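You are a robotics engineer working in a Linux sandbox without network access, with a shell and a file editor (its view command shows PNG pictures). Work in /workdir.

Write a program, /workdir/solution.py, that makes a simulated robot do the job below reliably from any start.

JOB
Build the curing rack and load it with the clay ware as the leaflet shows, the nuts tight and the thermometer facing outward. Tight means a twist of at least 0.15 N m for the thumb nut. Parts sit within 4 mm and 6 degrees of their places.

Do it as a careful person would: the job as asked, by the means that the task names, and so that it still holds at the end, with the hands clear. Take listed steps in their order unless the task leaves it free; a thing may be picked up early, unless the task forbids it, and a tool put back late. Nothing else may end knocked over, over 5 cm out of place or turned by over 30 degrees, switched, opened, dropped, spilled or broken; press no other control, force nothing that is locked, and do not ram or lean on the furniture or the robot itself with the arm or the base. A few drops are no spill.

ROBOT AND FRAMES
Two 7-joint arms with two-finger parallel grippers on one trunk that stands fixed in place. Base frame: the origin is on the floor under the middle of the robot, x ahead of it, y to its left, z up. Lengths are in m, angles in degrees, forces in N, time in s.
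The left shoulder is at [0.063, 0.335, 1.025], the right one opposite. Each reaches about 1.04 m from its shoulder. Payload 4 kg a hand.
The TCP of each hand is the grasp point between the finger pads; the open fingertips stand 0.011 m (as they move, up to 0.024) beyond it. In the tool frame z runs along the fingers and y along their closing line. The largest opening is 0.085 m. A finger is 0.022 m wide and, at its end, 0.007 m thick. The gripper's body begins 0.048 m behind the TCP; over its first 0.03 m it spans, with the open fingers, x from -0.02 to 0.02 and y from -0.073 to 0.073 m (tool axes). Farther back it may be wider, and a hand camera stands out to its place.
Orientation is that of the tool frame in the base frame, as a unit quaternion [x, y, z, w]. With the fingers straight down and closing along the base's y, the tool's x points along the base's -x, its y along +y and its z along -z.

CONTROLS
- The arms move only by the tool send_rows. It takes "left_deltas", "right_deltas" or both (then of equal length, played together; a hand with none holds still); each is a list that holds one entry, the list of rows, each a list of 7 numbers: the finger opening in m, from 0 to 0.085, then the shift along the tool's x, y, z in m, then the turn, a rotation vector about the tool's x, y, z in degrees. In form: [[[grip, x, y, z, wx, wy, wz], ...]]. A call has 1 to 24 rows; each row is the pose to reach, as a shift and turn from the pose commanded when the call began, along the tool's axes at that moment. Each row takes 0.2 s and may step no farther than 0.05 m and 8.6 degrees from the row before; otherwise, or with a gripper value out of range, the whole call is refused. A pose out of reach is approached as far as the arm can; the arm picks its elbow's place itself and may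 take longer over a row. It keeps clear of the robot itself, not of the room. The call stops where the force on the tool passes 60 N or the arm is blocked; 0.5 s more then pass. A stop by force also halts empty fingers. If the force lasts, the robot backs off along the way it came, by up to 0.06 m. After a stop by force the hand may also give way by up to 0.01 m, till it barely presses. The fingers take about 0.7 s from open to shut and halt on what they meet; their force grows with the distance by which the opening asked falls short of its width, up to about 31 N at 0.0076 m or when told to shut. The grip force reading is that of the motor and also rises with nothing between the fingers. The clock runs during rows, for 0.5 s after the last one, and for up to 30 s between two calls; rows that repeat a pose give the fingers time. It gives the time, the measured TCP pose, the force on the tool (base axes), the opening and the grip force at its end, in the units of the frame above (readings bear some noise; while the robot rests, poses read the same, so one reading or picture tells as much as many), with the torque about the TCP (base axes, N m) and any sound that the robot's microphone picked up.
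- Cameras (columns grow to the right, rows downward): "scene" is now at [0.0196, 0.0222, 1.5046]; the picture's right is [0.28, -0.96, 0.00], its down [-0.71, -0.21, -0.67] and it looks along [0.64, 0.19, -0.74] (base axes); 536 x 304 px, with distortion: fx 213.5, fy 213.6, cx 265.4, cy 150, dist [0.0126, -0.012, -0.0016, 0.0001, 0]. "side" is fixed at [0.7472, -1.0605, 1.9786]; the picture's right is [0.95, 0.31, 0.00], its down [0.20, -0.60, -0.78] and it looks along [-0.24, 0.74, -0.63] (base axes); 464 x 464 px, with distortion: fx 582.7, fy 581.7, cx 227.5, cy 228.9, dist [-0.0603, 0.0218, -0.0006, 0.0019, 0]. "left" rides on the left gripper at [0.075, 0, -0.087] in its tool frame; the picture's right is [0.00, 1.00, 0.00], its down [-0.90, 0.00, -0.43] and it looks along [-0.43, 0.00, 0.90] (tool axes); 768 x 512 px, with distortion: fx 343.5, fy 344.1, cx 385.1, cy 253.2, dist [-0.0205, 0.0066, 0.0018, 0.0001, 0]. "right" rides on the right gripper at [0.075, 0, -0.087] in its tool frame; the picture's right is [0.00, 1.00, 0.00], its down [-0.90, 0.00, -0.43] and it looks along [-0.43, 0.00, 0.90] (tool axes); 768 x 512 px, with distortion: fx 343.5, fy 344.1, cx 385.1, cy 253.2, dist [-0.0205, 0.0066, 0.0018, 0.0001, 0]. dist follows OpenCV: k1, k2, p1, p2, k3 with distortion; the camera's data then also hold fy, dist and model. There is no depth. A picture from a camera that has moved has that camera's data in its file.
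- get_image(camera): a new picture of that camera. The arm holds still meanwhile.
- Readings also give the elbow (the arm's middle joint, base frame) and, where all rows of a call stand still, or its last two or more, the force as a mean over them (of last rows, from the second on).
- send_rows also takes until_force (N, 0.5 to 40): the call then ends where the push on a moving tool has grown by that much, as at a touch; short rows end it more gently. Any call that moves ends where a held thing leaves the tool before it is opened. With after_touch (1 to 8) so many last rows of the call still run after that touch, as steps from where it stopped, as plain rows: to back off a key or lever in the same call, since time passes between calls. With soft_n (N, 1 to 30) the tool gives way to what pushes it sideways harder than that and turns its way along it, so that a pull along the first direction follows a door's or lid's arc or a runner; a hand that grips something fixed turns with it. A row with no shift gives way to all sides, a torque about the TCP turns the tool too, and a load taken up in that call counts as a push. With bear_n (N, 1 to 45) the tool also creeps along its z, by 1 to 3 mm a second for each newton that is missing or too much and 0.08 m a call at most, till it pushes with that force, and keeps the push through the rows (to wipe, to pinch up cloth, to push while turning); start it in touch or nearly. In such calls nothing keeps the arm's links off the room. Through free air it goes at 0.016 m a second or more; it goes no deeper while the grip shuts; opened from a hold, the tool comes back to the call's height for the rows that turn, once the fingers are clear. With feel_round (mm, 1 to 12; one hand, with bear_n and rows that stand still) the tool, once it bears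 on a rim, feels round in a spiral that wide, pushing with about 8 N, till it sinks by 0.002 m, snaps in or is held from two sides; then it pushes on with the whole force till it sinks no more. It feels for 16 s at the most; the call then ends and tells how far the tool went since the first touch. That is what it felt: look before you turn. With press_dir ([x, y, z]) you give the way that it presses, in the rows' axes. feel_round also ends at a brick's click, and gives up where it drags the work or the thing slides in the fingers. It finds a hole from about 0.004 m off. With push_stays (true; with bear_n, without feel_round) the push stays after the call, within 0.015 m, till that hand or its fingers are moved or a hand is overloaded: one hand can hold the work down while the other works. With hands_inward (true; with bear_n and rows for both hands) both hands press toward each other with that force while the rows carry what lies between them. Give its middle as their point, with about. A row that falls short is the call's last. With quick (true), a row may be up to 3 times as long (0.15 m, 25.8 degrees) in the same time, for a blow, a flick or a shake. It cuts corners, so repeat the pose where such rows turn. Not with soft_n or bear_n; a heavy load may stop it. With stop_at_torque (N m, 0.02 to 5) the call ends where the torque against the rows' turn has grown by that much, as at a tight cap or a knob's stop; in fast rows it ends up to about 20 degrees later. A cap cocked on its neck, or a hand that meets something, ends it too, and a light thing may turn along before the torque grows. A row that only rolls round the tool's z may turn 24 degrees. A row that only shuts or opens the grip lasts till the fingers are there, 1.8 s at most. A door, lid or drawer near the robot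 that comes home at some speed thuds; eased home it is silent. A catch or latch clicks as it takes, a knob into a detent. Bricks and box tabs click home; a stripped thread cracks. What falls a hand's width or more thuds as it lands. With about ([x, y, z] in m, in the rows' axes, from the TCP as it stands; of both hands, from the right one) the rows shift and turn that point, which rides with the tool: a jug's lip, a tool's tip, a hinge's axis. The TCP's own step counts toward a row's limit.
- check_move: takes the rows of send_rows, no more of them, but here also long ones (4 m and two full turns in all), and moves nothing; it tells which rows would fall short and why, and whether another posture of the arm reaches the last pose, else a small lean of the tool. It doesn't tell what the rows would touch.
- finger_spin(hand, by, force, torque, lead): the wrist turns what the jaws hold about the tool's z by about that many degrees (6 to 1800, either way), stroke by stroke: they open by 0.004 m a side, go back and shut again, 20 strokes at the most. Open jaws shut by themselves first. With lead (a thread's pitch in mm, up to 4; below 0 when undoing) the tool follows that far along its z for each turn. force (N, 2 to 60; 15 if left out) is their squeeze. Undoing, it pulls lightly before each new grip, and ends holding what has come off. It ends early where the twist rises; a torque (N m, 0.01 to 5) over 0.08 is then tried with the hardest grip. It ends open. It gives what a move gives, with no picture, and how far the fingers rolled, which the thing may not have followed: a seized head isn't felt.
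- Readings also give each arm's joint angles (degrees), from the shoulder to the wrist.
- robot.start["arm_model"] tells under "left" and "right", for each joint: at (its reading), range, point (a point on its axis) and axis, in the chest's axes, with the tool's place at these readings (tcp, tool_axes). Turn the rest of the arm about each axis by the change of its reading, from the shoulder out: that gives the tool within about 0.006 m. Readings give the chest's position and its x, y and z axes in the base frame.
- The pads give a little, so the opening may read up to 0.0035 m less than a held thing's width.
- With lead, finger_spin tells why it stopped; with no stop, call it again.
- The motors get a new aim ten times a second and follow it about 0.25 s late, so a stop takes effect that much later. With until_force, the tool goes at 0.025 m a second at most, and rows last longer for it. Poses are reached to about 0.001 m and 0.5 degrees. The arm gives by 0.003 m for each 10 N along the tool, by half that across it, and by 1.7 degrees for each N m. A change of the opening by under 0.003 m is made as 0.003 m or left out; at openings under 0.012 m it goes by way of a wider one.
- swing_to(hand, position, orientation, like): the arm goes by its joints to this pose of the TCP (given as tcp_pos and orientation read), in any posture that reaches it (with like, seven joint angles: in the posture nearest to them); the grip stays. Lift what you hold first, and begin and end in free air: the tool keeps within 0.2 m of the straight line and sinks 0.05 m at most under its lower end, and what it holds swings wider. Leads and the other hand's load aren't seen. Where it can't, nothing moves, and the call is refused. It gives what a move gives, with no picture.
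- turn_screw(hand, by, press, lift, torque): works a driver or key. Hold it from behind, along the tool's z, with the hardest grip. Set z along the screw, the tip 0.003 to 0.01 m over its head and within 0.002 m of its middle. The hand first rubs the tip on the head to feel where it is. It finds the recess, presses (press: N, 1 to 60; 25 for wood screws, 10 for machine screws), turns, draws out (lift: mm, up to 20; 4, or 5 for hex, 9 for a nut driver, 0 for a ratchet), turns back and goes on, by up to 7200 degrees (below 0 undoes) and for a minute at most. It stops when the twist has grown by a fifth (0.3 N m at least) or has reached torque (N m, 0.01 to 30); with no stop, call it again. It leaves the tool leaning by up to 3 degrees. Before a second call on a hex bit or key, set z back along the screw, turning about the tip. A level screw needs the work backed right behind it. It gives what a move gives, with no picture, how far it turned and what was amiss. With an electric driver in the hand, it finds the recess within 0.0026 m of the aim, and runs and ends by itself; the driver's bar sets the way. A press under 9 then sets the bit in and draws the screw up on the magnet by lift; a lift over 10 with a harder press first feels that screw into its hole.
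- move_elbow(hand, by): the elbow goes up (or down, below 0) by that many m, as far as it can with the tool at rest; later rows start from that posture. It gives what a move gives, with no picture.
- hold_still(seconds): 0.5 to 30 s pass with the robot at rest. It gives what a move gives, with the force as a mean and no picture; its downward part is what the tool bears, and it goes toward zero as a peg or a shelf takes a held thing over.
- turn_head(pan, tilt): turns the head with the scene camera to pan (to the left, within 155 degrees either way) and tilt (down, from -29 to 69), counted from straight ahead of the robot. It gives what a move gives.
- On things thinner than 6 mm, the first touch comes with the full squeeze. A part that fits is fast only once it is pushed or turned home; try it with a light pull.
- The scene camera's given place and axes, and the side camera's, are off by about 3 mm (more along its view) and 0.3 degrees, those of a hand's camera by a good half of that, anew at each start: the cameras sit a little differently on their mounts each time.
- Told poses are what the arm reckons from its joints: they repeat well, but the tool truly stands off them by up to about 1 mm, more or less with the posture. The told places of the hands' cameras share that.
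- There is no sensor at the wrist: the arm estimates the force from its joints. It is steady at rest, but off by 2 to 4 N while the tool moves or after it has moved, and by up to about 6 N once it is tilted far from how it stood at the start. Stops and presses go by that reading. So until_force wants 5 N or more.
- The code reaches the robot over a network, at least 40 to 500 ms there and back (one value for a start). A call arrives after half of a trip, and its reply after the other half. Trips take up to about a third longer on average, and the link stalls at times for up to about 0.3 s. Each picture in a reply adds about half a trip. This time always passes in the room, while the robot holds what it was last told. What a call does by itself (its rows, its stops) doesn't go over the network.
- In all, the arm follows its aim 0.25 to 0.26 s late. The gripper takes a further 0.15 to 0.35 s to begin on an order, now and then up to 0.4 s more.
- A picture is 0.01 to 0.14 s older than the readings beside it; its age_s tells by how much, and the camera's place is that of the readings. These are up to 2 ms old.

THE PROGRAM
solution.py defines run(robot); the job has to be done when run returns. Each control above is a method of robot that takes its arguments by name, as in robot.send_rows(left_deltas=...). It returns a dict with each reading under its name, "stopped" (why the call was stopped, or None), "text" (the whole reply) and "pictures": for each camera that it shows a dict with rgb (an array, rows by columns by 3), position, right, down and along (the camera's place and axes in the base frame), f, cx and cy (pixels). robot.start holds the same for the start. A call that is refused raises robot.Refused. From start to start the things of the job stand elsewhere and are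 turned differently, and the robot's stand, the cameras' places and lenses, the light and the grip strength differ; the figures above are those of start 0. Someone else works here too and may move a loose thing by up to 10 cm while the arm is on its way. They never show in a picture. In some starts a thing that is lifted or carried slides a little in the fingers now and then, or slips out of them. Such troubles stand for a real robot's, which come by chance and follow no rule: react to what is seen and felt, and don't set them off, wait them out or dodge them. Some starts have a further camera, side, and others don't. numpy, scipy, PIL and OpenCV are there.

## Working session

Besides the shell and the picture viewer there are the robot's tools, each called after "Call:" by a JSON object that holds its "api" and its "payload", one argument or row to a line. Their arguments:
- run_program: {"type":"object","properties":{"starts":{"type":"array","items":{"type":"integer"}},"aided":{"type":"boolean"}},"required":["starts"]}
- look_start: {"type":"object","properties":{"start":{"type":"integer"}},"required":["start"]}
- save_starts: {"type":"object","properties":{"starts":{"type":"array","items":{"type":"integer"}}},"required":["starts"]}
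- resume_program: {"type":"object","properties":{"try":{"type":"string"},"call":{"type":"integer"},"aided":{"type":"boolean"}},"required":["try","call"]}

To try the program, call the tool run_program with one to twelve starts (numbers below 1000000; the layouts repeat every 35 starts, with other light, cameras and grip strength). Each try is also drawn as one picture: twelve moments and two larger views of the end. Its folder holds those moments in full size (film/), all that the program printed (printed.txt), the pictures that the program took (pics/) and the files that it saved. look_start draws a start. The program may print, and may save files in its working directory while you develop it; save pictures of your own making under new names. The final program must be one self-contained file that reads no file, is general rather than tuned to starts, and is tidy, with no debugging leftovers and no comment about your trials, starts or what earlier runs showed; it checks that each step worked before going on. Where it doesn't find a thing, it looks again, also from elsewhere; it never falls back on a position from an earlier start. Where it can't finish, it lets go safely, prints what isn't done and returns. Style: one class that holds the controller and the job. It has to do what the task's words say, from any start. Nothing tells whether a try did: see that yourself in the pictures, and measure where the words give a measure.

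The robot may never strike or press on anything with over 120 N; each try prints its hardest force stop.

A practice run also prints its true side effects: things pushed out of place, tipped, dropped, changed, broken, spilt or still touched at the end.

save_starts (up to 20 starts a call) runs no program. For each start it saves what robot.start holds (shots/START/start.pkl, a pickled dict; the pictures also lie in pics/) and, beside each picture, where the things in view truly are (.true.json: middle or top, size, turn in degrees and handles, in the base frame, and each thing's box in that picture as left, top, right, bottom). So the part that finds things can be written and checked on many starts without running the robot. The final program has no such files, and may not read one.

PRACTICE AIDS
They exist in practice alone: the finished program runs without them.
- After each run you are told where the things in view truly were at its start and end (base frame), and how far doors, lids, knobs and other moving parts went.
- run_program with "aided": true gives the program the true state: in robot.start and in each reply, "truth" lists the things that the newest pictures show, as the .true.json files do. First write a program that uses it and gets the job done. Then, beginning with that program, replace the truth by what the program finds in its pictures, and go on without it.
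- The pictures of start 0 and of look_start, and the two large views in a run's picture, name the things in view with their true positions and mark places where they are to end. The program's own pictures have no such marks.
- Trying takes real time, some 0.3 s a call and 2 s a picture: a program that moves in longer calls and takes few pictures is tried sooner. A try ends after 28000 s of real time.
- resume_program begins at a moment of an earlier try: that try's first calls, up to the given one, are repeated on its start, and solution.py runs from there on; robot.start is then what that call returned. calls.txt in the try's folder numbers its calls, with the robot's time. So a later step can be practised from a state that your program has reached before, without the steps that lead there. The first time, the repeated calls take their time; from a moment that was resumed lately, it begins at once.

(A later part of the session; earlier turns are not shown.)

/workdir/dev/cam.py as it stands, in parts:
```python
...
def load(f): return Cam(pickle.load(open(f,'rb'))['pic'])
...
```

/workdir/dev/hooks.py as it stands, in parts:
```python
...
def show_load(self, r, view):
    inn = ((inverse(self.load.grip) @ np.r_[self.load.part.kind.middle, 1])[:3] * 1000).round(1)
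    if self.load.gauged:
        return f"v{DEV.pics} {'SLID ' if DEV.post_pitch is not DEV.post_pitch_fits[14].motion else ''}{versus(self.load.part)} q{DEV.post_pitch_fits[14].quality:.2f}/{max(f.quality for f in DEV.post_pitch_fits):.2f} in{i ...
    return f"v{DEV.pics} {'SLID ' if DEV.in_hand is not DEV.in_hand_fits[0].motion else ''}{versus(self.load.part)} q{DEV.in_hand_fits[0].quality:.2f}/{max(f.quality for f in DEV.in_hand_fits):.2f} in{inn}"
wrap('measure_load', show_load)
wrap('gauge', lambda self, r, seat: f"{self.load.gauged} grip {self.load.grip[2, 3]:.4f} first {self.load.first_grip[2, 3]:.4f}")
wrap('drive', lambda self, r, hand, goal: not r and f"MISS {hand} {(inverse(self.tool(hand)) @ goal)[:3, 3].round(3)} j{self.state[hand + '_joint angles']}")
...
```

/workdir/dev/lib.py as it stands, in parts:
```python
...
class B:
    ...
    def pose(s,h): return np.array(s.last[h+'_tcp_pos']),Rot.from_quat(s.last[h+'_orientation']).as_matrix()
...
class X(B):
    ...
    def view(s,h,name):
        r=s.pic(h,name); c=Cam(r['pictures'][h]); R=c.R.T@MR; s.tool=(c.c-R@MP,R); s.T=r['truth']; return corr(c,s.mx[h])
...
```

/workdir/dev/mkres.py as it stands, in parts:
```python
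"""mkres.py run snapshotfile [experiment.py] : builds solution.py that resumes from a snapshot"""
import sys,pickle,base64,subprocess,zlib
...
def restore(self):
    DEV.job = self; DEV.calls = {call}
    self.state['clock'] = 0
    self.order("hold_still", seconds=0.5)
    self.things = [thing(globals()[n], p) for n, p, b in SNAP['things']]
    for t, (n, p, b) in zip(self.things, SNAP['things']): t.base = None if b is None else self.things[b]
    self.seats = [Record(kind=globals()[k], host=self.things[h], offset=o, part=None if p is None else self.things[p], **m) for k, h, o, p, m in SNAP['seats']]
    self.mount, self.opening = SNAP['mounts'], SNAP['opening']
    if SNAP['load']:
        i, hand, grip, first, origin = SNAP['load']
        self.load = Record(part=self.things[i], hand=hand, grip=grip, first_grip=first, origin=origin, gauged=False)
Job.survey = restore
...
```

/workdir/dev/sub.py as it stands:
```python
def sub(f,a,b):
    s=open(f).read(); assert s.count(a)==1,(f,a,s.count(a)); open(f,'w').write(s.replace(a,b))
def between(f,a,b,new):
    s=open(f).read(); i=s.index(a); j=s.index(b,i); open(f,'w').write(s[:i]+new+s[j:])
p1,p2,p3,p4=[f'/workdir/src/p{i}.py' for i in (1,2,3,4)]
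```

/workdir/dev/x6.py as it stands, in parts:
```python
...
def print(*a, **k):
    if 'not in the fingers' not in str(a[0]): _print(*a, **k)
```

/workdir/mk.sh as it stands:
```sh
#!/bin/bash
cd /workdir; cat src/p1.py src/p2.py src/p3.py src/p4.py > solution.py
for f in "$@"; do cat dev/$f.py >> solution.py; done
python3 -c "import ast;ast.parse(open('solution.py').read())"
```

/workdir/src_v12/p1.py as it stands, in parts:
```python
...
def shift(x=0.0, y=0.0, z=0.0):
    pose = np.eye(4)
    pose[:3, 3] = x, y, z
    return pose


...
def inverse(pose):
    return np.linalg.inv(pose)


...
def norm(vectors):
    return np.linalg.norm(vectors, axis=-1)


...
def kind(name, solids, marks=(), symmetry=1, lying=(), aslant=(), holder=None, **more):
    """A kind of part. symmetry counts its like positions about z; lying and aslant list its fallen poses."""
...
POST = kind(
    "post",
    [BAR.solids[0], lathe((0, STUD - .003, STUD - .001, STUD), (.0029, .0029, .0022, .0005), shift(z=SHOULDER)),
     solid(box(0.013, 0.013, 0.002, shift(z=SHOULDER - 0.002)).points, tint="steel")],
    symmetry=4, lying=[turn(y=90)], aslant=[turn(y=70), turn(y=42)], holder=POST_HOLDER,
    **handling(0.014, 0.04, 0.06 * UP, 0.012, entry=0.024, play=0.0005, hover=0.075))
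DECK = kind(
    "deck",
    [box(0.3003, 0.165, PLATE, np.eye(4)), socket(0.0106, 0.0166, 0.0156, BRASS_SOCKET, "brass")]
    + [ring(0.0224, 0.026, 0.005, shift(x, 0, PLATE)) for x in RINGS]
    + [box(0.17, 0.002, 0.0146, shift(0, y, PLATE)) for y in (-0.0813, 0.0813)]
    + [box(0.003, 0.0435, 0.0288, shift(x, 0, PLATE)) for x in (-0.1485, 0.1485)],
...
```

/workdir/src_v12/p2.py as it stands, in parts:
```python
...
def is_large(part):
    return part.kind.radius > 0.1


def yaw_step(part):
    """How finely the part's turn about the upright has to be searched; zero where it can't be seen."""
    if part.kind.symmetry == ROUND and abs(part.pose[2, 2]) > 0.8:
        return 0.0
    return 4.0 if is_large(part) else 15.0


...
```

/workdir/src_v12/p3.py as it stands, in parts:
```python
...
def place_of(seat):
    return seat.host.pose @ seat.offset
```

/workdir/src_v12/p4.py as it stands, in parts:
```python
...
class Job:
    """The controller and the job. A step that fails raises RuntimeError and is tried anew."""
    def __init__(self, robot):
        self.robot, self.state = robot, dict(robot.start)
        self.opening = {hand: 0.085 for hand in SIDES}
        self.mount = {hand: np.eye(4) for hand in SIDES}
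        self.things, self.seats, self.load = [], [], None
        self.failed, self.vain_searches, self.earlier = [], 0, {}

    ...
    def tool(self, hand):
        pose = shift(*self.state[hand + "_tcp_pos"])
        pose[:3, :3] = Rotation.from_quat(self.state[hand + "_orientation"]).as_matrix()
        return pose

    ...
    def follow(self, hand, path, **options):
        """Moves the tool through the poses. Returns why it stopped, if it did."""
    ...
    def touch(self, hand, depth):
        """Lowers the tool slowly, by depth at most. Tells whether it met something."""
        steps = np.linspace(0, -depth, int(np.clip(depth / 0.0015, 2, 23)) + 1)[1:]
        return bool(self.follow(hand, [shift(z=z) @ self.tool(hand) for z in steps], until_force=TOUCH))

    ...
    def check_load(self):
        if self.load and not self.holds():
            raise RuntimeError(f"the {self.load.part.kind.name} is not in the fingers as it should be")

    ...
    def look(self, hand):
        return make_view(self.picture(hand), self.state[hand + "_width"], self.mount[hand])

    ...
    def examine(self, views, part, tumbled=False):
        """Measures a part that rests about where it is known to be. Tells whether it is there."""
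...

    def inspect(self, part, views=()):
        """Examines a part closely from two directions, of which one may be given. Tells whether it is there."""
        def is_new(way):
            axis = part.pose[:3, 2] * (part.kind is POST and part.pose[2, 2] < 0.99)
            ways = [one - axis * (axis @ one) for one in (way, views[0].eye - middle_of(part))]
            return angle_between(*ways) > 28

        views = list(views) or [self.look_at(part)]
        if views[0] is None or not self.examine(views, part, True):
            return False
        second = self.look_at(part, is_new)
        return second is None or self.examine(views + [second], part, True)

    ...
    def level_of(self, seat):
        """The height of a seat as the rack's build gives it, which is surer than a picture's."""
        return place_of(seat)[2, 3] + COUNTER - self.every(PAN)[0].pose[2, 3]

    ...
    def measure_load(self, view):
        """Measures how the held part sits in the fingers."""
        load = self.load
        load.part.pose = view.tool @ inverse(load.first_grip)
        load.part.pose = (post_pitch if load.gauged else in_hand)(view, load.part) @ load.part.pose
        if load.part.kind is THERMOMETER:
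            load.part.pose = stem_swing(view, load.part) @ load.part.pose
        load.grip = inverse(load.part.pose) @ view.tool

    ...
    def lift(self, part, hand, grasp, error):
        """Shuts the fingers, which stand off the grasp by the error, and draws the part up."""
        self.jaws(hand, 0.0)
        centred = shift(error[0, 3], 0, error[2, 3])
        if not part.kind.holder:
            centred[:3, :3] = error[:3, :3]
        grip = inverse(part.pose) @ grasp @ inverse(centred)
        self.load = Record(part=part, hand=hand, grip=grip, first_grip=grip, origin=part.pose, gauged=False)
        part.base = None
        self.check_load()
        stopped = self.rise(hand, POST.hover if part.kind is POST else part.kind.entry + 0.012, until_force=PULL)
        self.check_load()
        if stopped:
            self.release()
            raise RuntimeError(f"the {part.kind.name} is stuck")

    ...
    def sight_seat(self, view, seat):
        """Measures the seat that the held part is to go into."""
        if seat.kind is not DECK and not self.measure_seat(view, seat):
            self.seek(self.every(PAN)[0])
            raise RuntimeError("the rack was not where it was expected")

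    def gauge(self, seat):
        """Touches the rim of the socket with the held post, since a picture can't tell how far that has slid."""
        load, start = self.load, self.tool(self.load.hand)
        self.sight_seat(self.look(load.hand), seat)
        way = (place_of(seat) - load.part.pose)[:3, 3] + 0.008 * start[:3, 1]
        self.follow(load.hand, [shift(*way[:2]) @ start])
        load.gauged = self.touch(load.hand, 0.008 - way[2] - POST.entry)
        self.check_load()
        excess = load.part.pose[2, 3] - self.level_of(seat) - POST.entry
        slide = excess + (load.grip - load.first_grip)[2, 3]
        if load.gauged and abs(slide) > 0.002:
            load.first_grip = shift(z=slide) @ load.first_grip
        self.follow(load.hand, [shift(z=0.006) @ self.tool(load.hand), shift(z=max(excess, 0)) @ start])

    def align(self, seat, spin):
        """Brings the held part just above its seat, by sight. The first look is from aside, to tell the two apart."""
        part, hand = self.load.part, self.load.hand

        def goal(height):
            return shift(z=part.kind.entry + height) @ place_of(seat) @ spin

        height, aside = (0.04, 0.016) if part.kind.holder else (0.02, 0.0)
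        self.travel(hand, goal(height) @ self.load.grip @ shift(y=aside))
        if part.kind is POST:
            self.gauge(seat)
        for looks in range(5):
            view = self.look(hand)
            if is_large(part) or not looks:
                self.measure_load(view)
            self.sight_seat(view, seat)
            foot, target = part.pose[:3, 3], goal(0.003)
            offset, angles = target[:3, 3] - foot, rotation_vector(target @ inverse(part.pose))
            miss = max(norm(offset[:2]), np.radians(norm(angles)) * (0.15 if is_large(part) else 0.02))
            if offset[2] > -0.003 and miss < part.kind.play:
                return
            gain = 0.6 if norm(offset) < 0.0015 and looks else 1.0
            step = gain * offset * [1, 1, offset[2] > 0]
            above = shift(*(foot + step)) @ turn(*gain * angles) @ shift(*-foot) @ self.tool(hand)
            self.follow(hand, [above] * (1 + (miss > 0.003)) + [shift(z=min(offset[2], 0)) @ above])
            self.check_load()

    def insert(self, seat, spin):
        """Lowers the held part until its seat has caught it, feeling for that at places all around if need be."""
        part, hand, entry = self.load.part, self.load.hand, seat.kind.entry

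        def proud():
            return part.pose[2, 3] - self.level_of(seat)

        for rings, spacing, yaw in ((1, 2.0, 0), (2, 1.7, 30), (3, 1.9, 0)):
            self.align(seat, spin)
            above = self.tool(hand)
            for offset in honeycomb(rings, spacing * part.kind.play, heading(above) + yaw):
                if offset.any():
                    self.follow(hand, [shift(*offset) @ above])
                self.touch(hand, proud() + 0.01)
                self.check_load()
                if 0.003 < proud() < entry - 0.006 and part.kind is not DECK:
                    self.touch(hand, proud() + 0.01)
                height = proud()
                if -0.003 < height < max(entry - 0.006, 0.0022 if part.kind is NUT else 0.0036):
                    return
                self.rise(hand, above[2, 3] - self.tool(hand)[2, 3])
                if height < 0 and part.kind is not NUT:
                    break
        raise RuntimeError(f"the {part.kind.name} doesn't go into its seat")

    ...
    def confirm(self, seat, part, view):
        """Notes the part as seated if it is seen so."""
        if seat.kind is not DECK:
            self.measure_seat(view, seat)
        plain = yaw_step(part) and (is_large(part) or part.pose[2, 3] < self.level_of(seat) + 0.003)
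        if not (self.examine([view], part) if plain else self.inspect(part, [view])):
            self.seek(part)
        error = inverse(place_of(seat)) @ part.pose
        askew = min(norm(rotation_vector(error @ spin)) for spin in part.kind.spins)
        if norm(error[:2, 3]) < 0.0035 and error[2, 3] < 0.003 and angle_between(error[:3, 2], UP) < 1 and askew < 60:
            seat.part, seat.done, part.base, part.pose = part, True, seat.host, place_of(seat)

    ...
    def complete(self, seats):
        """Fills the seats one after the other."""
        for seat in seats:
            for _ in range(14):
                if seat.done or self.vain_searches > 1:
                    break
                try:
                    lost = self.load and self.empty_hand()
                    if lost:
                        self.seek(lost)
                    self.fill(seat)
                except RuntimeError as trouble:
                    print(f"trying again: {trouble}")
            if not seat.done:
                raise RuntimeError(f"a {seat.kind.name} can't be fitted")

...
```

View /workdir/dev/a.png

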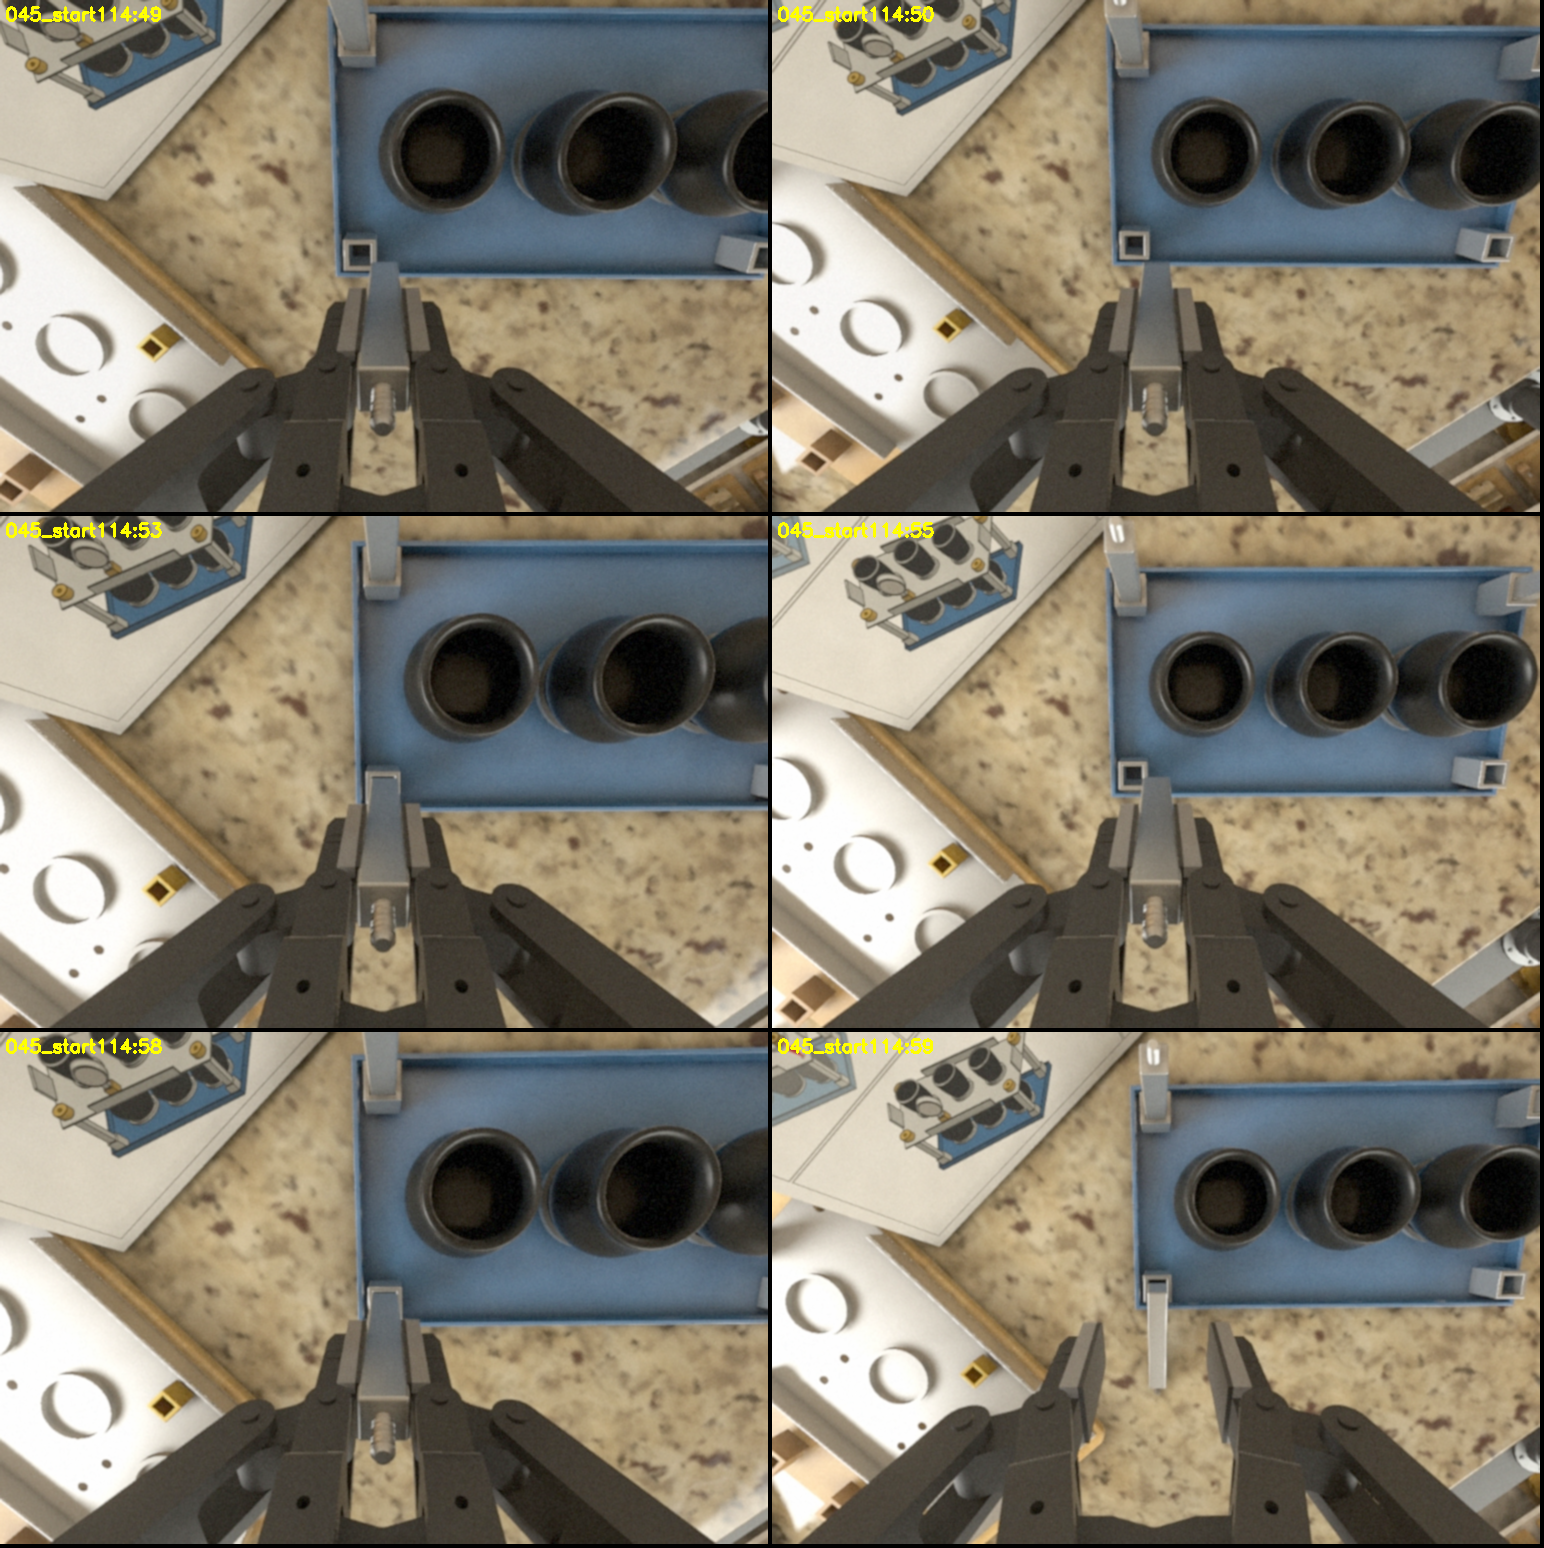

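```bash
cd /workdir/dev && export OMP_NUM_THREADS=1 OPENBLAS_NUM_THREADS=1 && cat > /tmp/a.py <<'EOF'
from rp import *
run='045_start114'
for n in (31,32,40,41,48,49,50,51,53,54,55,58,63,64):
    d=Record(**pickle.load(open(f'/workdir/runs/{run}/v{n:03d}.pkl','rb')))
    tcp=np.array(d.state['left_tcp_pos']); T=[t for t in d.truth if t['name']=='square post']
    t=min(T,key=lambda t:norm(np.array(t['centre'])-tcp))
    print(n,d.call,tcp,np.array(t['centre'])-tcp,t['tilt'],d.state['left_ft_force'],d.state['left_joint angles'],d.state['clock'])
EOF
PYTHONPATH=. python3 /tmp/a.py; sed -n 174,183p ../runs/045_start114/calls.txt | cut -c1-400; sed -n 55,62p ../runs/045_start114/log.txt | cut -c1-200;  sed -n 76,81p ../runs/045_start114/log.txt | cut -c1-200
```

```text
174 362.9 s send_rows
175 367.0 s send_rows
176 371.0 s send_rows
177 371.3 s get_image
178 373.0 s send_rows
179 375.5 s send_rows
180 376.9 s send_rows
181 377.3 s get_image
182 379.4 s send_rows
183 379.8 s get_image
  244.2 c108    order until_fo=8.0 ->None  z0.9977 F[-1.6, -0.2, 1.1] w0.04
  245.9 c110    order until_fo=8.0 ->None  z0.9964 F[-1.4, 0.4, 1.5] w0.04
  252.2 c113     order until_fo=14.0 ->None  z1.0715 F[-0.9, 0.9, -3.1] w0.014
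  252.2 c113    lift v30 e[ 0.2 -0.8 -0.3] w0.014 F33.7 tilt10 left
  256.7 c115    measure_seat v31 pan(0.4775,0.0873,0.9288 y47.6 t0.0) err[-0.5,0.3,-0.2 y-0.4 T0] q1.94
  263.8 c117    order until_fo=6.0 -> the force on the tool changed by as much as was a  z1.0146 F[-1.1, -1.9, 3.3] w0.014
  265.2 c118   gauge True grip 0.0719 first 0.0719
  265.2 c119   measure_load v32 SLID post(0.6028,0.1292,1.0360 y-42.1 t0.5) err[-0.2,0.2,0.0 y-0.1 T0] q1.17/1.18 in[-0.6  0.1 17.8]
  304.8 c141     order until_fo=14.0 ->None  z1.0728 F[-1.0, 0.0, -0.8] w0.014
  304.8 c141    lift v39 e[-0.  -0.3 -0.1] w0.014 F34.0 tilt0 left
  311.4 c144    measure_seat v40 pan(0.4775,0.0868,0.9283 y47.7 t0.0) err[-0.5,-0.2,-0.7 y-0.3 T0] q1.92
  318.7 c146    order until_fo=6.0 -> the force on the tool changed by as much as was a  z1.0156 F[-0.1, -1.3, 0.8] w0.014
  320.1 c147   gauge True grip 0.0724 first 0.0724
  320.1 c148   measure_load v41 post(0.4250,-0.0644,1.0382 y-42.4 t0.4) err[1.0,-0.4,0.2 y-0.4 T0] q1.30/1.30 in[ 0.1 -0.2 18.2]Traceback (most recent call last):
  File "/tmp/a.py", line 1, in <module>
    from rp import *
  File "/workdir/dev/rp.py", line 2, in <module>
    exec(open('/workdir/src/p1.py').read()+open('/workdir/src/p2.py').read()+open('/workdir/src/p3.py').read()+open('/workdir/src/p4.py').read())
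    ~~~~^^^^^^^^^^^^^^^^^^^^^^^^^^^^^^^^^^^^^^^^^^^^^^^^^^^^^^^^^^^^^^^^^^^^^^^^^^^^^^^^^^^^^^^^^^^^^^^^^^^^^^^^^^^^^^^^^^^^^^^^^^^^^^^^^^^^^^^^^
  File "<string>", line 13, in <module>
ModuleNotFoundError: No module named 'cv2'
```

```bash
cd /workdir/dev && export OMP_NUM_THREADS=1 OPENBLAS_NUM_THREADS=1 && cp /tmp/a.py a1.py && python3 a1.py
```

```text
31 115 [0.6014 0.1321 1.0531] [ 0.0016 -0.0021 -0.0181] 0 [0.3, 1.3, -1.5] [9.7, 31.6, -15.6, 64.4, 5.1, 75.6, 18.8] 256.7
32 119 [0.6009 0.1314 1.0534] [ 0.0021 -0.0024 -0.0174] 0 [-1.4, 0.3, -0.6] [9.8, 31.6, -15.5, 64.3, 5.0, 75.7, 18.8] 265.2
40 144 [ 0.4247 -0.0642  1.0558] [-0.0007  0.0002 -0.0178] 0 [-0.3, 1.0, -1.4] [37.2, 33.5, -19.8, 60.5, 10.8, 87.6, -12.1] 311.4
41 148 [ 0.4249 -0.0639  1.0567] [-0.0009 -0.0001 -0.0187] 0 [-1.6, 0.7, -1.5] [37.3, 33.4, -19.5, 60.5, 10.6, 87.6, -11.9] 320.1
48 173 [0.6334 0.5633 0.9967] [ 0.0016 -0.0003 -0.0177] 0 [-1.1, -0.7, -0.3] [-24.4, 38.1, -0.9, 62.0, -3.0, 70.7, 22.9] 360.8
49 177 [0.5085 0.2156 1.0566] [ 0.0015 -0.0016 -0.0176] 1 [-1.6, 0.6, 0.8] [-1.9, 15.8, -16.7, 87.6, -0.3, 68.0, 28.1] 371.0
50 181 [0.5087 0.2156 1.0838] [ 0.0013 -0.0016 -0.0178] 1 [-1.2, 0.3, -2.3] [-1.8, 15.1, -16.6, 83.5, -0.4, 72.8, 28.0] 376.9
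51 183 [0.5168 0.229  1.0449] [ 0.0022 -0.002  -0.0179] 6 [-0.3, 1.1, -0.2] [-6.9, 14.2, -16.6, 93.2, -5.5, 60.1, 35.8] 379.4
53 187 [0.517  0.2293 1.0444] [ 0.002  -0.0023 -0.0184] 6 [0.6, 0.4, -1.6] [-6.9, 14.3, -16.6, 93.3, -5.5, 60.0, 35.8] 383.8
54 191 [0.5059 0.2175 1.0821] [ 0.0021 -0.0025 -0.0181] 6 [0.0, 1.0, -0.4] [-5.6, 11.7, -16.9, 89.4, -5.5, 66.0, 33.4] 393.1
55 195 [0.5059 0.2175 1.0836] [ 0.0021 -0.0025 -0.0196] 6 [-2.6, -1.3, 0.7] [-5.5, 11.6, -16.8, 89.2, -5.5, 66.3, 33.4] 402.3
58 201 [0.5182 0.2286 1.0444] [ 0.0028 -0.0026 -0.0194] 5 [-1.3, 0.5, -0.6] [-5.8, 14.6, -16.3, 92.5, -4.3, 60.7, 35.2] 408.9
63 220 [0.3266 0.0398 1.0537] [ 0.0034  0.0042 -0.0277] 0 [-0.3, -0.7, -0.5] [20.5, 27.9, -64.2, 88.7, 39.8, 93.6, 44.5] 460.6
64 224 [0.3254 0.0391 1.0635] [ 0.0036  0.0039 -0.0275] 0 [-1.5, -1.7, -2.4] [20.3, 27.4, -64.8, 87.4, 39.4, 94.8, 45.2] 468.3
```

```bash
cd /workdir/dev && export OMP_NUM_THREADS=1 OPENBLAS_NUM_THREADS=1 && cat > e2.py <<'EOF'
from sub import *
between(p4,"    def gauge(self, seat):","    def align(self, seat, spin):",'''    def gauge(self, seat):
        """Touches the rim of the socket with the held post, since a picture can't tell how far that has slid.

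        A stop at an unexpected height may be a stray reading, so it counts only once it has repeated."""
        load, hand, start = self.load, self.load.hand, self.tool(self.load.hand)
        self.sight_seat(self.look(hand), seat)
        way = (place_of(seat) - load.part.pose)[:3, 3] + 0.008 * start[:3, 1]
        self.follow(hand, [shift(*way[:2]) @ start])
        rim, expected, load.slide = self.level_of(seat) + POST.entry + load.first_grip[2, 3], 0.0, None
        for _ in range(4):
            met = self.touch(hand, self.tool(hand)[2, 3] - rim + 0.008)
            self.check_load()
            slide = self.tool(hand)[2, 3] - rim
            self.follow(hand, [shift(z=0.006) @ self.tool(hand)])
            if not met or abs(slide - expected) < 0.002:
                load.slide = expected if met else None
                break
            expected = slide
        raised = shift(z=max(rim + expected + 0.04 - start[2, 3], 0)) @ start
        self.follow(hand, [shift(z=raised[2, 3] - self.tool(hand)[2, 3]) @ self.tool(hand), raised])

''')
sub(p4,'''        load.part.pose = view.tool @ inverse(load.first_grip)
        load.part.pose = (post_pitch if load.gauged else in_hand)(view, load.part) @ load.part.pose
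''','''        load.part.pose = view.tool @ inverse(shift(z=load.slide or 0) @ load.first_grip)
        load.part.pose = (in_hand if load.slide is None else post_pitch)(view, load.part) @ load.part.pose
''')
sub(p4,"origin=part.pose, gauged=False)","origin=part.pose, slide=None)")
sub(p4,'''    def inspect(self, part, views=()):''','''    def inspect(self, part, views=(), tumbled=True):''')
sub(p4,'''        if views[0] is None or not self.examine(views, part, True):''','''        if views[0] is None or not self.examine(views, part, tumbled):''')
sub(p4,'''        return second is None or self.examine(views + [second], part, True)''','''        return second is None or self.examine(views + [second], part, tumbled)''')
sub(p4,'''        plain = yaw_step(part) and (is_large(part) or part.pose[2, 3] < self.level_of(seat) + 0.003)
        if not (self.examine([view], part) if plain else self.inspect(part, [view])):
''','''        if not (self.examine([view], part) if is_large(part) else self.inspect(part, [view], not part.kind.holder)):
''')
s=open(p4).read().replace('vain_searches > 1','vain_efforts > 2').replace('vain_searches','vain_efforts'); open(p4,'w').write(s)
sub(p4,'''        raise RuntimeError(f"the {part.kind.name} doesn't go into its seat")''','''        self.vain_efforts += 1
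        raise RuntimeError(f"the {part.kind.name} doesn't go into its seat")''')
sub('hooks.py','if self.load.gauged:','if self.load.slide is not None:')
sub('hooks.py','f"{self.load.gauged} grip','f"slide {self.load.slide} grip')
sub('mkres.py','gauged=False','slide=None')
EOF
python3 e2.py; grep -n "vain\|gauged" ../src/*.py *.py | grep -v "^e2"; cat mkres.py; awk 'length>120{print FILENAME": "FNR}' ../src/*.py; grep -h "examine.*post" ../runs/045_*/log.txt | grep "0.97[23]" | awk '{print $(NF-1)}' | tr '\n' ' '
```

```text
../src/p4.py:21:        self.failed, self.vain_efforts, self.earlier = [], 0, {}
../src/p4.py:304:            self.vain_efforts += 1
../src/p4.py:550:        self.vain_efforts += 1
../src/p4.py:720:                if seat.done or self.vain_efforts > 2:
x6.py:44:            self.vain_searches = 0
x6.py:47:        self.vain_searches = 1
"""mkres.py run snapshotfile [experiment.py] : builds solution.py that resumes from a snapshot"""
import sys,pickle,base64,subprocess,zlib
run,name=sys.argv[1:3]
d=pickle.load(open(f'/workdir/runs/{run}/{name}.pkl','rb'))
call=d.get('call') or int(name[1:])
d={k:d[k] for k in('things','seats','mounts','opening','load')}
blob=base64.b64encode(zlib.compress(pickle.dumps(d))).decode()
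open('/workdir/dev/res.py','w').write(f'''
import base64, zlib
SNAP = pickle.loads(zlib.decompress(base64.b64decode("{blob}")))
def restore(self):
    DEV.job = self; DEV.calls = {call}
    self.state['clock'] = 0
    self.order("hold_still", seconds=0.5)
    self.things = [thing(globals()[n], p) for n, p, b in SNAP['things']]
    for t, (n, p, b) in zip(self.things, SNAP['things']): t.base = None if b is None else self.things[b]
    self.seats = [Record(kind=globals()[k], host=self.things[h], offset=o, part=None if p is None else self.things[p], **m) for k, h, o, p, m in SNAP['seats']]
    self.mount, self.opening = SNAP['mounts'], SNAP['opening']
    if SNAP['load']:
        i, hand, grip, first, origin = SNAP['load']
        self.load = Record(part=self.things[i], hand=hand, grip=grip, first_grip=first, origin=origin, slide=None)
Job.survey = restore
Job.lay_out_seats = lambda self: None
''')
subprocess.run(['/workdir/mk.sh','hooks','res']+sys.argv[3:])
print('resume at call',call)
q1.40 q1.59 q1.09 q1.38 q1.60 q1.62 q1.44 q1.52 q1.50 q1.45 q1.56 q1.44 
```

```bash
cd /workdir && cat > dev/st.py <<'EOF'

_fill_all = Job.fill
def _fill_some(self, seat):
    if seat.kind is DECK:
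        self.vain_efforts = 9
        return
    _fill_all(self, seat)
Job.fill = _fill_some
EOF
sed -i 's/vain_searches = 1/vain_efforts = 2/; s/vain_searches/vain_efforts/' dev/x6.py; python3 dev/mkres.py 045_start114 s0164 st
```

```text
resume at call 164
```

Call:
{"api": "resume_program", "payload": {
  "try": "045_start114",
  "call": 164,
  "aided": true
}}

```text
start 114: the program ran to its end; ended at 1069 s after 397 calls; force stops 0; side effects: none; picture: runs/046_start114/film.png
truly, at the start (base frame, m): blue oven pan middle [0.478, 0.087, 0.929], turned -132.0 degrees; upper deck middle [0.61, 0.438, 0.941], turned 0.0 degrees; square post middle [0.495, 0.563, 0.979], turned -90.0 degrees; square post middle [0.565, 0.563, 0.979], turned -90.0 degrees; square post middle [0.635, 0.563, 0.979], turned -90.0 degrees; square post middle [0.705, 0.563, 0.979], turned -90.0 degrees; little clay pot middle [0.483, -0.133, 0.955], turned 1.0 degrees; clay beaker middle [0.472, -0.253, 0.951], turned 156.0 degrees; little clay pot middle [0.59, -0.171, 0.955], turned -92.0 degrees; clay beaker middle [0.587, -0.265, 0.951], turned -92.0 degrees; little clay pot middle [0.694, -0.174, 0.955], turned -92.0 degrees; clay beaker middle [0.691, -0.268, 0.951], turned -92.0 degrees; oven thermometer middle [0.716, -0.335, 0.958], turned -92.0 degrees; thumb nut middle [0.471, -0.333, 0.932], turned -92.0 degrees; thumb nut middle [0.529, -0.335, 0.932], turned -92.0 degrees; thumb nut middle [0.587, -0.336, 0.932], turned -92.0 degrees
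truly, at the end (base frame, m): blue oven pan middle [0.478, 0.087, 0.929], turned -132.0 degrees; upper deck middle [0.61, 0.438, 0.941], turned 0.0 degrees; square post middle [0.613, 0.142, 0.973], turned -132.0 degrees; square post middle [0.435, -0.053, 0.973], turned -132.0 degrees; square post middle [0.52, 0.227, 0.973], turned -132.0 degrees; square post middle [0.342, 0.032, 0.973], turned 138.0 degrees; little clay pot middle [0.535, 0.149, 0.949], turned 34.0 degrees; clay beaker middle [0.472, -0.253, 0.951], turned 156.0 degrees; little clay pot middle [0.477, 0.087, 0.949], turned -89.0 degrees; clay beaker middle [0.587, -0.265, 0.951], turned -92.0 degrees; little clay pot middle [0.421, 0.025, 0.949], turned -14.0 degrees; clay beaker middle [0.691, -0.268, 0.951], turned -92.0 degrees; oven thermometer middle [0.716, -0.335, 0.958], turned -92.0 degrees; thumb nut middle [0.471, -0.333, 0.932], turned -92.0 degrees; thumb nut middle [0.529, -0.335, 0.932], turned -92.0 degrees; thumb nut middle [0.587, -0.336, 0.932], turned -92.0 degrees
trying again: the post is not in the fingers as it should be
trying again: the post doesn't go into its seat
not done: a deck can't be fitted; still to be fitted: deck, nut, nut, nut, nut, beaker, beaker, beaker, thermometer
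end 1068.5 pics 60 cpu 43
```

```bash
cd /workdir && cut -c1-215 runs/046_start114/log.txt | grep -v "measure_seat" | awk '{k=$3 $4 $5; if ($3=="order" && p==k) {printf " %s", $(NF-4); next} p=k; printf "\n%s",$0}' | sed 's/the force on the tool changed by as much as was a/HIT/' | cut -c1-330
```

```text
  346.9 c165  order seconds=0.5 ->None  z1.1999 F[0.5, 0.7, 0.0] w0.0852
  357.6 c171   next_move left cost0.2 pitch10 direct
  357.6 c171   pick post(0.6328,0.5613,0.9793 y0.5 t0.0) left
  367.1 c175    examine v3x1 post(0.6350,0.5627,0.9794 y1.6 t0.0) err[0.0,-0.3,0.4 y1.6 T0] q1.83 s1.00
  372.1 c177    order until_fo=8.0 ->None  z0.997 F[-0.1, 0.2, 1.0] w0.04
  378.5 c180     order until_fo=14.0 ->None  z1.0726 F[-0.1, -1.4, -2.4] w0.014
  378.5 c180    lift v4 e[ 0.2 -0.6 -0. ] w0.014 F33.7 tilt10 left
  389.8 c184    order until_fo=6.0 -> HIT  z1.015 F[-0.3, -0.6, -0.3] w0.014
  392.4 c186   gauge slide 0.0 grip 0.0722 first 0.0722
  392.4 c187   measure_load v6 SLID post(0.5104,0.2134,1.0376 y-42.2 t0.9) err[0.4,-0.6,-0.4 y-0.2 T0] q1.16/1.19 in[-0.3  0.1 18.2]
  407.4 c197   order until_fo=6.0 -> HIT  z0.991 F[-2.3, 0.5, 0.9] w0.014
  411.7 c200   inspect post(0.5195,0.2269,0.9731 y-42.5 t0.1)
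  411.7 c200    examine v11x1 post(0.5203,0.2267,0.9728 y-43.3 t0.0) err[0.3,-0.3,-0.2 y-1.3 T0] q1.33 s0.84
  418.9 c203    examine v12x2 post(0.5191,0.2260,0.9725 y-42.2 t0.0) err[-0.9,-1.0,-0.5 y-0.2 T0] q1.47 s0.81
  418.9 c203  fill SEATED post cpu 3
  418.9 c203   next_move left cost1.5 pitch-20 direct
  418.9 c203   pick post(0.7039,0.5620,0.9793 y0.5 t0.0) left
  429.1 c207    examine v13x1 post(0.7038,0.5621,0.9798 y-0.1 t0.0) err[-1.2,-0.9,0.8 y-0.1 T0] q1.52 s1.00
  434.2 c209    order until_fo=8.0 ->None  z0.997 F[-1.3, 0.6, 0.6] w0.0404 z0.9963
  442.3 c214     order until_fo=14.0 ->None  z1.0712 F[-2.0, -0.9, -2.9] w0.014
  442.3 c214    lift v15 e[ 0.1 -0.2 -0.3] w0.014 F33.4 tilt20 left
  444.6 c215    order  -> the held thing left the tool  z1.0713 F[-1.0, 0.2, -0.4] w0.0
  444.6 c215   !! drive RuntimeError('the post is not in the fingers as it should be')
  444.6 c215  empty_hand
  448.9 c217  seek post(0.6552,0.4957,1.0542 y-38.9 t15.6)
  462.2 c223   candidates v17 1.07post(0.6239,0.4770,0.9346 y-160.8 t90.0) 1.05post(0.6377,0.4831,0.9320 y19.2 t90.0) 0.98post(0.5155,0.2278,0.9792 y48.5 t0.0) 0.98post(0.6303,0.4714,0.9500 y-150.9 t70.0)
  462.2 c223   candidates v17 0.88post(0.6596,0.4490,0.9819 y60.0 t0.0) 0.88post(0.6628,0.4542,0.9792 y60.3 t0.0) 0.84post(0.5145,0.3626,0.9346 y0.1 t90.0) 0.83post(0.5178,0.2229,0.9792 y56.0 t0.0)
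  462.2 c223   inspect post(0.6239,0.4770,0.9346 y-144.2 t90.0)
  478.8 c227    examine v18x1 post(0.6235,0.4773,0.9345 y-160.5 t90.0) err[-1.5,-0.7,-0.5 y0.5 T90] q1.39 s0.71
  484.5 c229    examine v19x2 post(0.6235,0.4772,0.9346 y-160.6 t90.0) err[-1.5,-0.8,-0.4 y0.4 T90] q1.39 s0.76
  484.5 c229   next_move left cost6.0 pitch-50 direct
  484.5 c229   pick post(0.6235,0.4772,0.9346 y-160.6 t90.0) left
  492.2 c231    examine v20x1 post(0.6243,0.4771,0.9346 y-160.6 t90.0) err[-0.7,-0.9,-0.4 y0.4 T90] q1.49 s0.83
  497.4 c233    order until_fo=8.0 ->None  z0.9552 F[-3.3, -0.4, 0.4] w0.0404
  497.4 c234    examine v21x2 post(0.6241,0.4771,0.9345 y-160.5 t90.0) err[-0.9,-0.9,-0.5 y0.5 T90] q1.37 s0.69
  499.3 c235    order until_fo=8.0 ->None  z0.9545 F[-2.4, 1.2, -0.3] w0.0404
  499.3 c236    examine v22x2 post(0.6241,0.4771,0.9345 y-160.5 t90.0) err[-0.9,-0.9,-0.5 y0.5 T90] q1.51 s0.69
  505.9 c238     order until_fo=14.0 ->None  z1.0304 F[-0.4, 0.7, -2.9] w0.014
  505.9 c238    lift v22 e[ 0.5  0.2 -0.2] w0.014 F33.3 tilt40 left
  521.7 c243    order until_fo=6.0 -> HIT  z0.9905 F[-1.4, -0.4, -0.3] w0.014
  524.3 c245   gauge slide 0.0 grip 0.0463 first 0.0463
  524.3 c246   measure_load v24 SLID post(0.3281,0.0411,1.0385 y47.3 t1.8) err[-1.9,-3.9,1.5 y0.3 T6] q1.05/1.36 in[-19.2   0.1   9.9]
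  535.5 c255   order until_fo=6.0 -> HIT  z0.99 F[-3.2, 1.0, -1.4] w0.014 z0.9901 z0.9899 z0.9901 z0.99 z0.9899 z0.991 z0.9911
  573.9 c280   gauge slide 0.0 grip 0.0466 first 0.0463
  573.9 c281   measure_load v30 SLID post(0.3310,0.0411,1.0382 y47.7 t0.2) err[-2.0,-3.9,2.2 y-0.3 T8] q0.91/1.32 in[-19.3   0.1   9.9]
  585.1 c290   order until_fo=6.0 -> HIT  z0.9898 F[-1.3, 0.9, 1.0] w0.014 z0.9897 z0.99 z0.9899 z0.9897 z0.99 z0.9897 z0.9898 z0.9909 z0.9894 z0.9898 z0.99 z0.9905 z0.9903 z0.9897 z0.99 z0.9911 z0.9901 z0.9902 z0.9913 z0.9912
  676.4 c353   gauge slide 0.002017864681384207 grip 0.0466 first 0.0463
  676.4 c354   measure_load v36 SLID post(0.3300,0.0407,1.0378 y47.4 t6.5) err[-4.0,-5.3,0.8 y-0.6 T9] q0.88/1.25 in[-17.   -0.    9.1]
  683.8 c359   order until_fo=6.0 -> HIT  z0.9922 F[-2.1, -0.4, 0.8] w0.014 z0.9923 z0.992 z0.9922 z0.9925 z0.9921 z0.9921 z0.9927 z0.9925 z0.9915 z0.9917 z0.9921 z0.993 z0.9925 z0.9914 z0.9924 z0.9927 z0.993 z0.9932 z0.9927 z0.9925 z0.9914 z0.9919 z0.9927 z0.9931 z0.9917 z0.9929 z0.9931 z0.9932 z0.993 z0.9931 z0.9927 z0.9918 z0
  839.8 c468  !! fill RuntimeError("the post doesn't go into its seat")
  839.8 c468  empty_hand
  839.8 c468   set_down
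  850.5 c472    measure_load v39 SLID post(0.3294,-0.1599,0.9896 y-90.0 t0.8) err[-0.6,7.1,1.6 y-0.0 T17] q1.51/1.59 in[-16.2  -0.2   9.1]
  855.4 c474    order until_fo=6.0 -> HIT  z0.9656 F[-0.1, -2.6, 0.7] w0.014
  859.8 c476   next_move right cost0.0 pitch-0 direct
  859.8 c476   pick post(0.3301,-0.1611,0.9697 y-90.0 t0.4) right
  878.8 c483    examine v40x1 NOT post(0.3301,-0.1611,0.9697 y-90.0 t0.4) err[-0.9,47.9,47.7 y0.0 T90] q0.36 s1.00
  878.8 c483    seek post(0.3301,-0.1611,0.9697 y-90.0 t0.4)
  896.3 c492     candidates v42 0.93post(0.7580,0.6047,0.9319 y30.6 t90.0) 0.89post(0.6513,0.2576,0.9699 y-115.6 t42.0) 0.84post(0.5323,0.2109,0.9699 y134.6 t42.0) 0.83post(0.7330,0.5804,0.9501 y21.9 t70.0)
  896.3 c492     candidates v42 1.10post(0.3333,-0.2007,0.9319 y-89.6 t90.0) 0.91post(0.5141,0.3657,0.9346 y-3.1 t90.0) 0.91post(0.3384,-0.1759,0.9500 y-83.7 t70.0) 0.85post(0.5181,0.2227,0.9793 y56.7 t0.0)
  896.3 c492     inspect post(0.3333,-0.2007,0.9319 y-89.6 t90.0)
  913.2 c496      examine v43x1 post(0.3309,-0.2064,0.9320 y-89.7 t90.0) err[-0.1,2.6,10.0 y0.3 T90] q1.68 s1.00
  919.0 c498      examine v44x2 post(0.3312,-0.2090,0.9219 y90.2 t90.0) err[0.2,-0.0,-0.1 y0.2 T90] q1.74 s1.00
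  919.0 c498  fill OPEN post cpu 34
  919.0 c498   next_move right cost0.3 pitch90 post(0.3300,-0.1600,0.9219 y90.0 t90.0)
  919.0 c498   pick post(0.3312,-0.2090,0.9219 y90.2 t90.0) right
  944.2 c505    examine v45x1 post(0.3307,-0.2087,0.9219 y-89.9 t90.0) err[-0.3,0.3,-0.1 y0.1 T90] q1.47 s1.00
  949.1 c507    order until_fo=8.0 ->None  z0.9417 F[1.2, -0.3, 0.8] w0.0396
  949.1 c508    examine v46x2 post(0.3305,-0.2089,0.9219 y-89.8 t90.0) err[-0.5,0.1,-0.1 y0.2 T90] q1.44 s1.00
  955.8 c510     order until_fo=14.0 ->None  z1.0174 F[0.0, -0.3, -1.5] w0.014
  955.8 c510    lift v46 e[0.9 0.1 0.2] w0.014 F33.6 tilt0 right
  955.8 c510   set_down
  963.9 c513    measure_load v47 post(0.3295,-0.1600,0.9418 y-6.2 t90.0) err[-0.5,1.0,-0.2 y-6.2 T90] q1.24/1.29 in[-4.9  0.2 19.9]
  968.7 c515    order until_fo=6.0 -> HIT  z0.9419 F[-1.0, 0.2, 0.6] w0.014
  972.8 c517   inspect post(0.3301,-0.1594,0.9220 y53.3 t89.8)
  977.0 c519    examine v48x1 post(0.3290,-0.1601,0.9219 y89.9 t90.0) err[-1.0,0.9,-0.1 y-0.1 T90] q1.54 s1.00
  982.9 c521    examine v49x2 post(0.3288,-0.1602,0.9219 y90.0 t90.0) err[-1.2,0.8,-0.1 y-0.0 T90] q1.63 s1.00
  982.9 c521  fill OPEN post cpu 40
  982.9 c521   next_move left cost3.5 pitch-40 direct
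  982.9 c521   pick post(0.3288,-0.1602,0.9219 y90.0 t90.0) left
 1002.8 c528    examine v50x1 post(0.3295,-0.1604,0.9220 y89.8 t90.0) err[-0.5,0.6,-0.0 y-0.2 T90] q1.51 s1.00
 1007.9 c530    order until_fo=8.0 ->None  z0.9409 F[-0.5, -1.5, -0.5] w0.0404
 1007.9 c531    examine v51x2 post(0.3294,-0.1611,0.9219 y89.9 t90.0) err[-0.6,-0.1,-0.1 y-0.1 T90] q1.44 s0.96
 1014.2 c533     order until_fo=14.0 ->None  z1.0161 F[-0.1, -1.4, -1.7] w0.014
 1014.2 c533    lift v51 e[-0.1 -0.2  0.1] w0.014 F34.3 tilt50 left
 1028.1 c538    order until_fo=6.0 -> HIT  z1.012 F[-0.3, -1.9, 0.6] w0.014
 1030.7 c540   gauge slide 0.0 grip 0.0696 first 0.0696
 1030.7 c541   measure_load v53 post(0.3536,0.0201,1.0383 y-132.2 t0.9) err[-0.4,0.1,0.3 y-0.2 T0] q1.34/1.34 in[-5.6  0.2 24.6]
 1044.0 c550   order until_fo=6.0 -> HIT  z0.9879 F[1.0, -2.2, 1.1] w0.014
 1048.1 c553   inspect post(0.3417,0.0316,0.9726 y-132.2 t0.6)
 1048.1 c553    examine v58x1 post(0.3414,0.0321,0.9731 y-136.7 t0.0) err[-0.6,0.1,0.1 y-4.7 T0] q1.48 s0.80
 1054.0 c555    examine v59x2 post(0.3423,0.0329,0.9721 y-135.6 t0.0) err[0.3,0.9,-0.9 y-3.6 T0] q1.43 s0.79
 1054.0 c555  fill SEATED post cpu 42
 1054.0 c555  review
```

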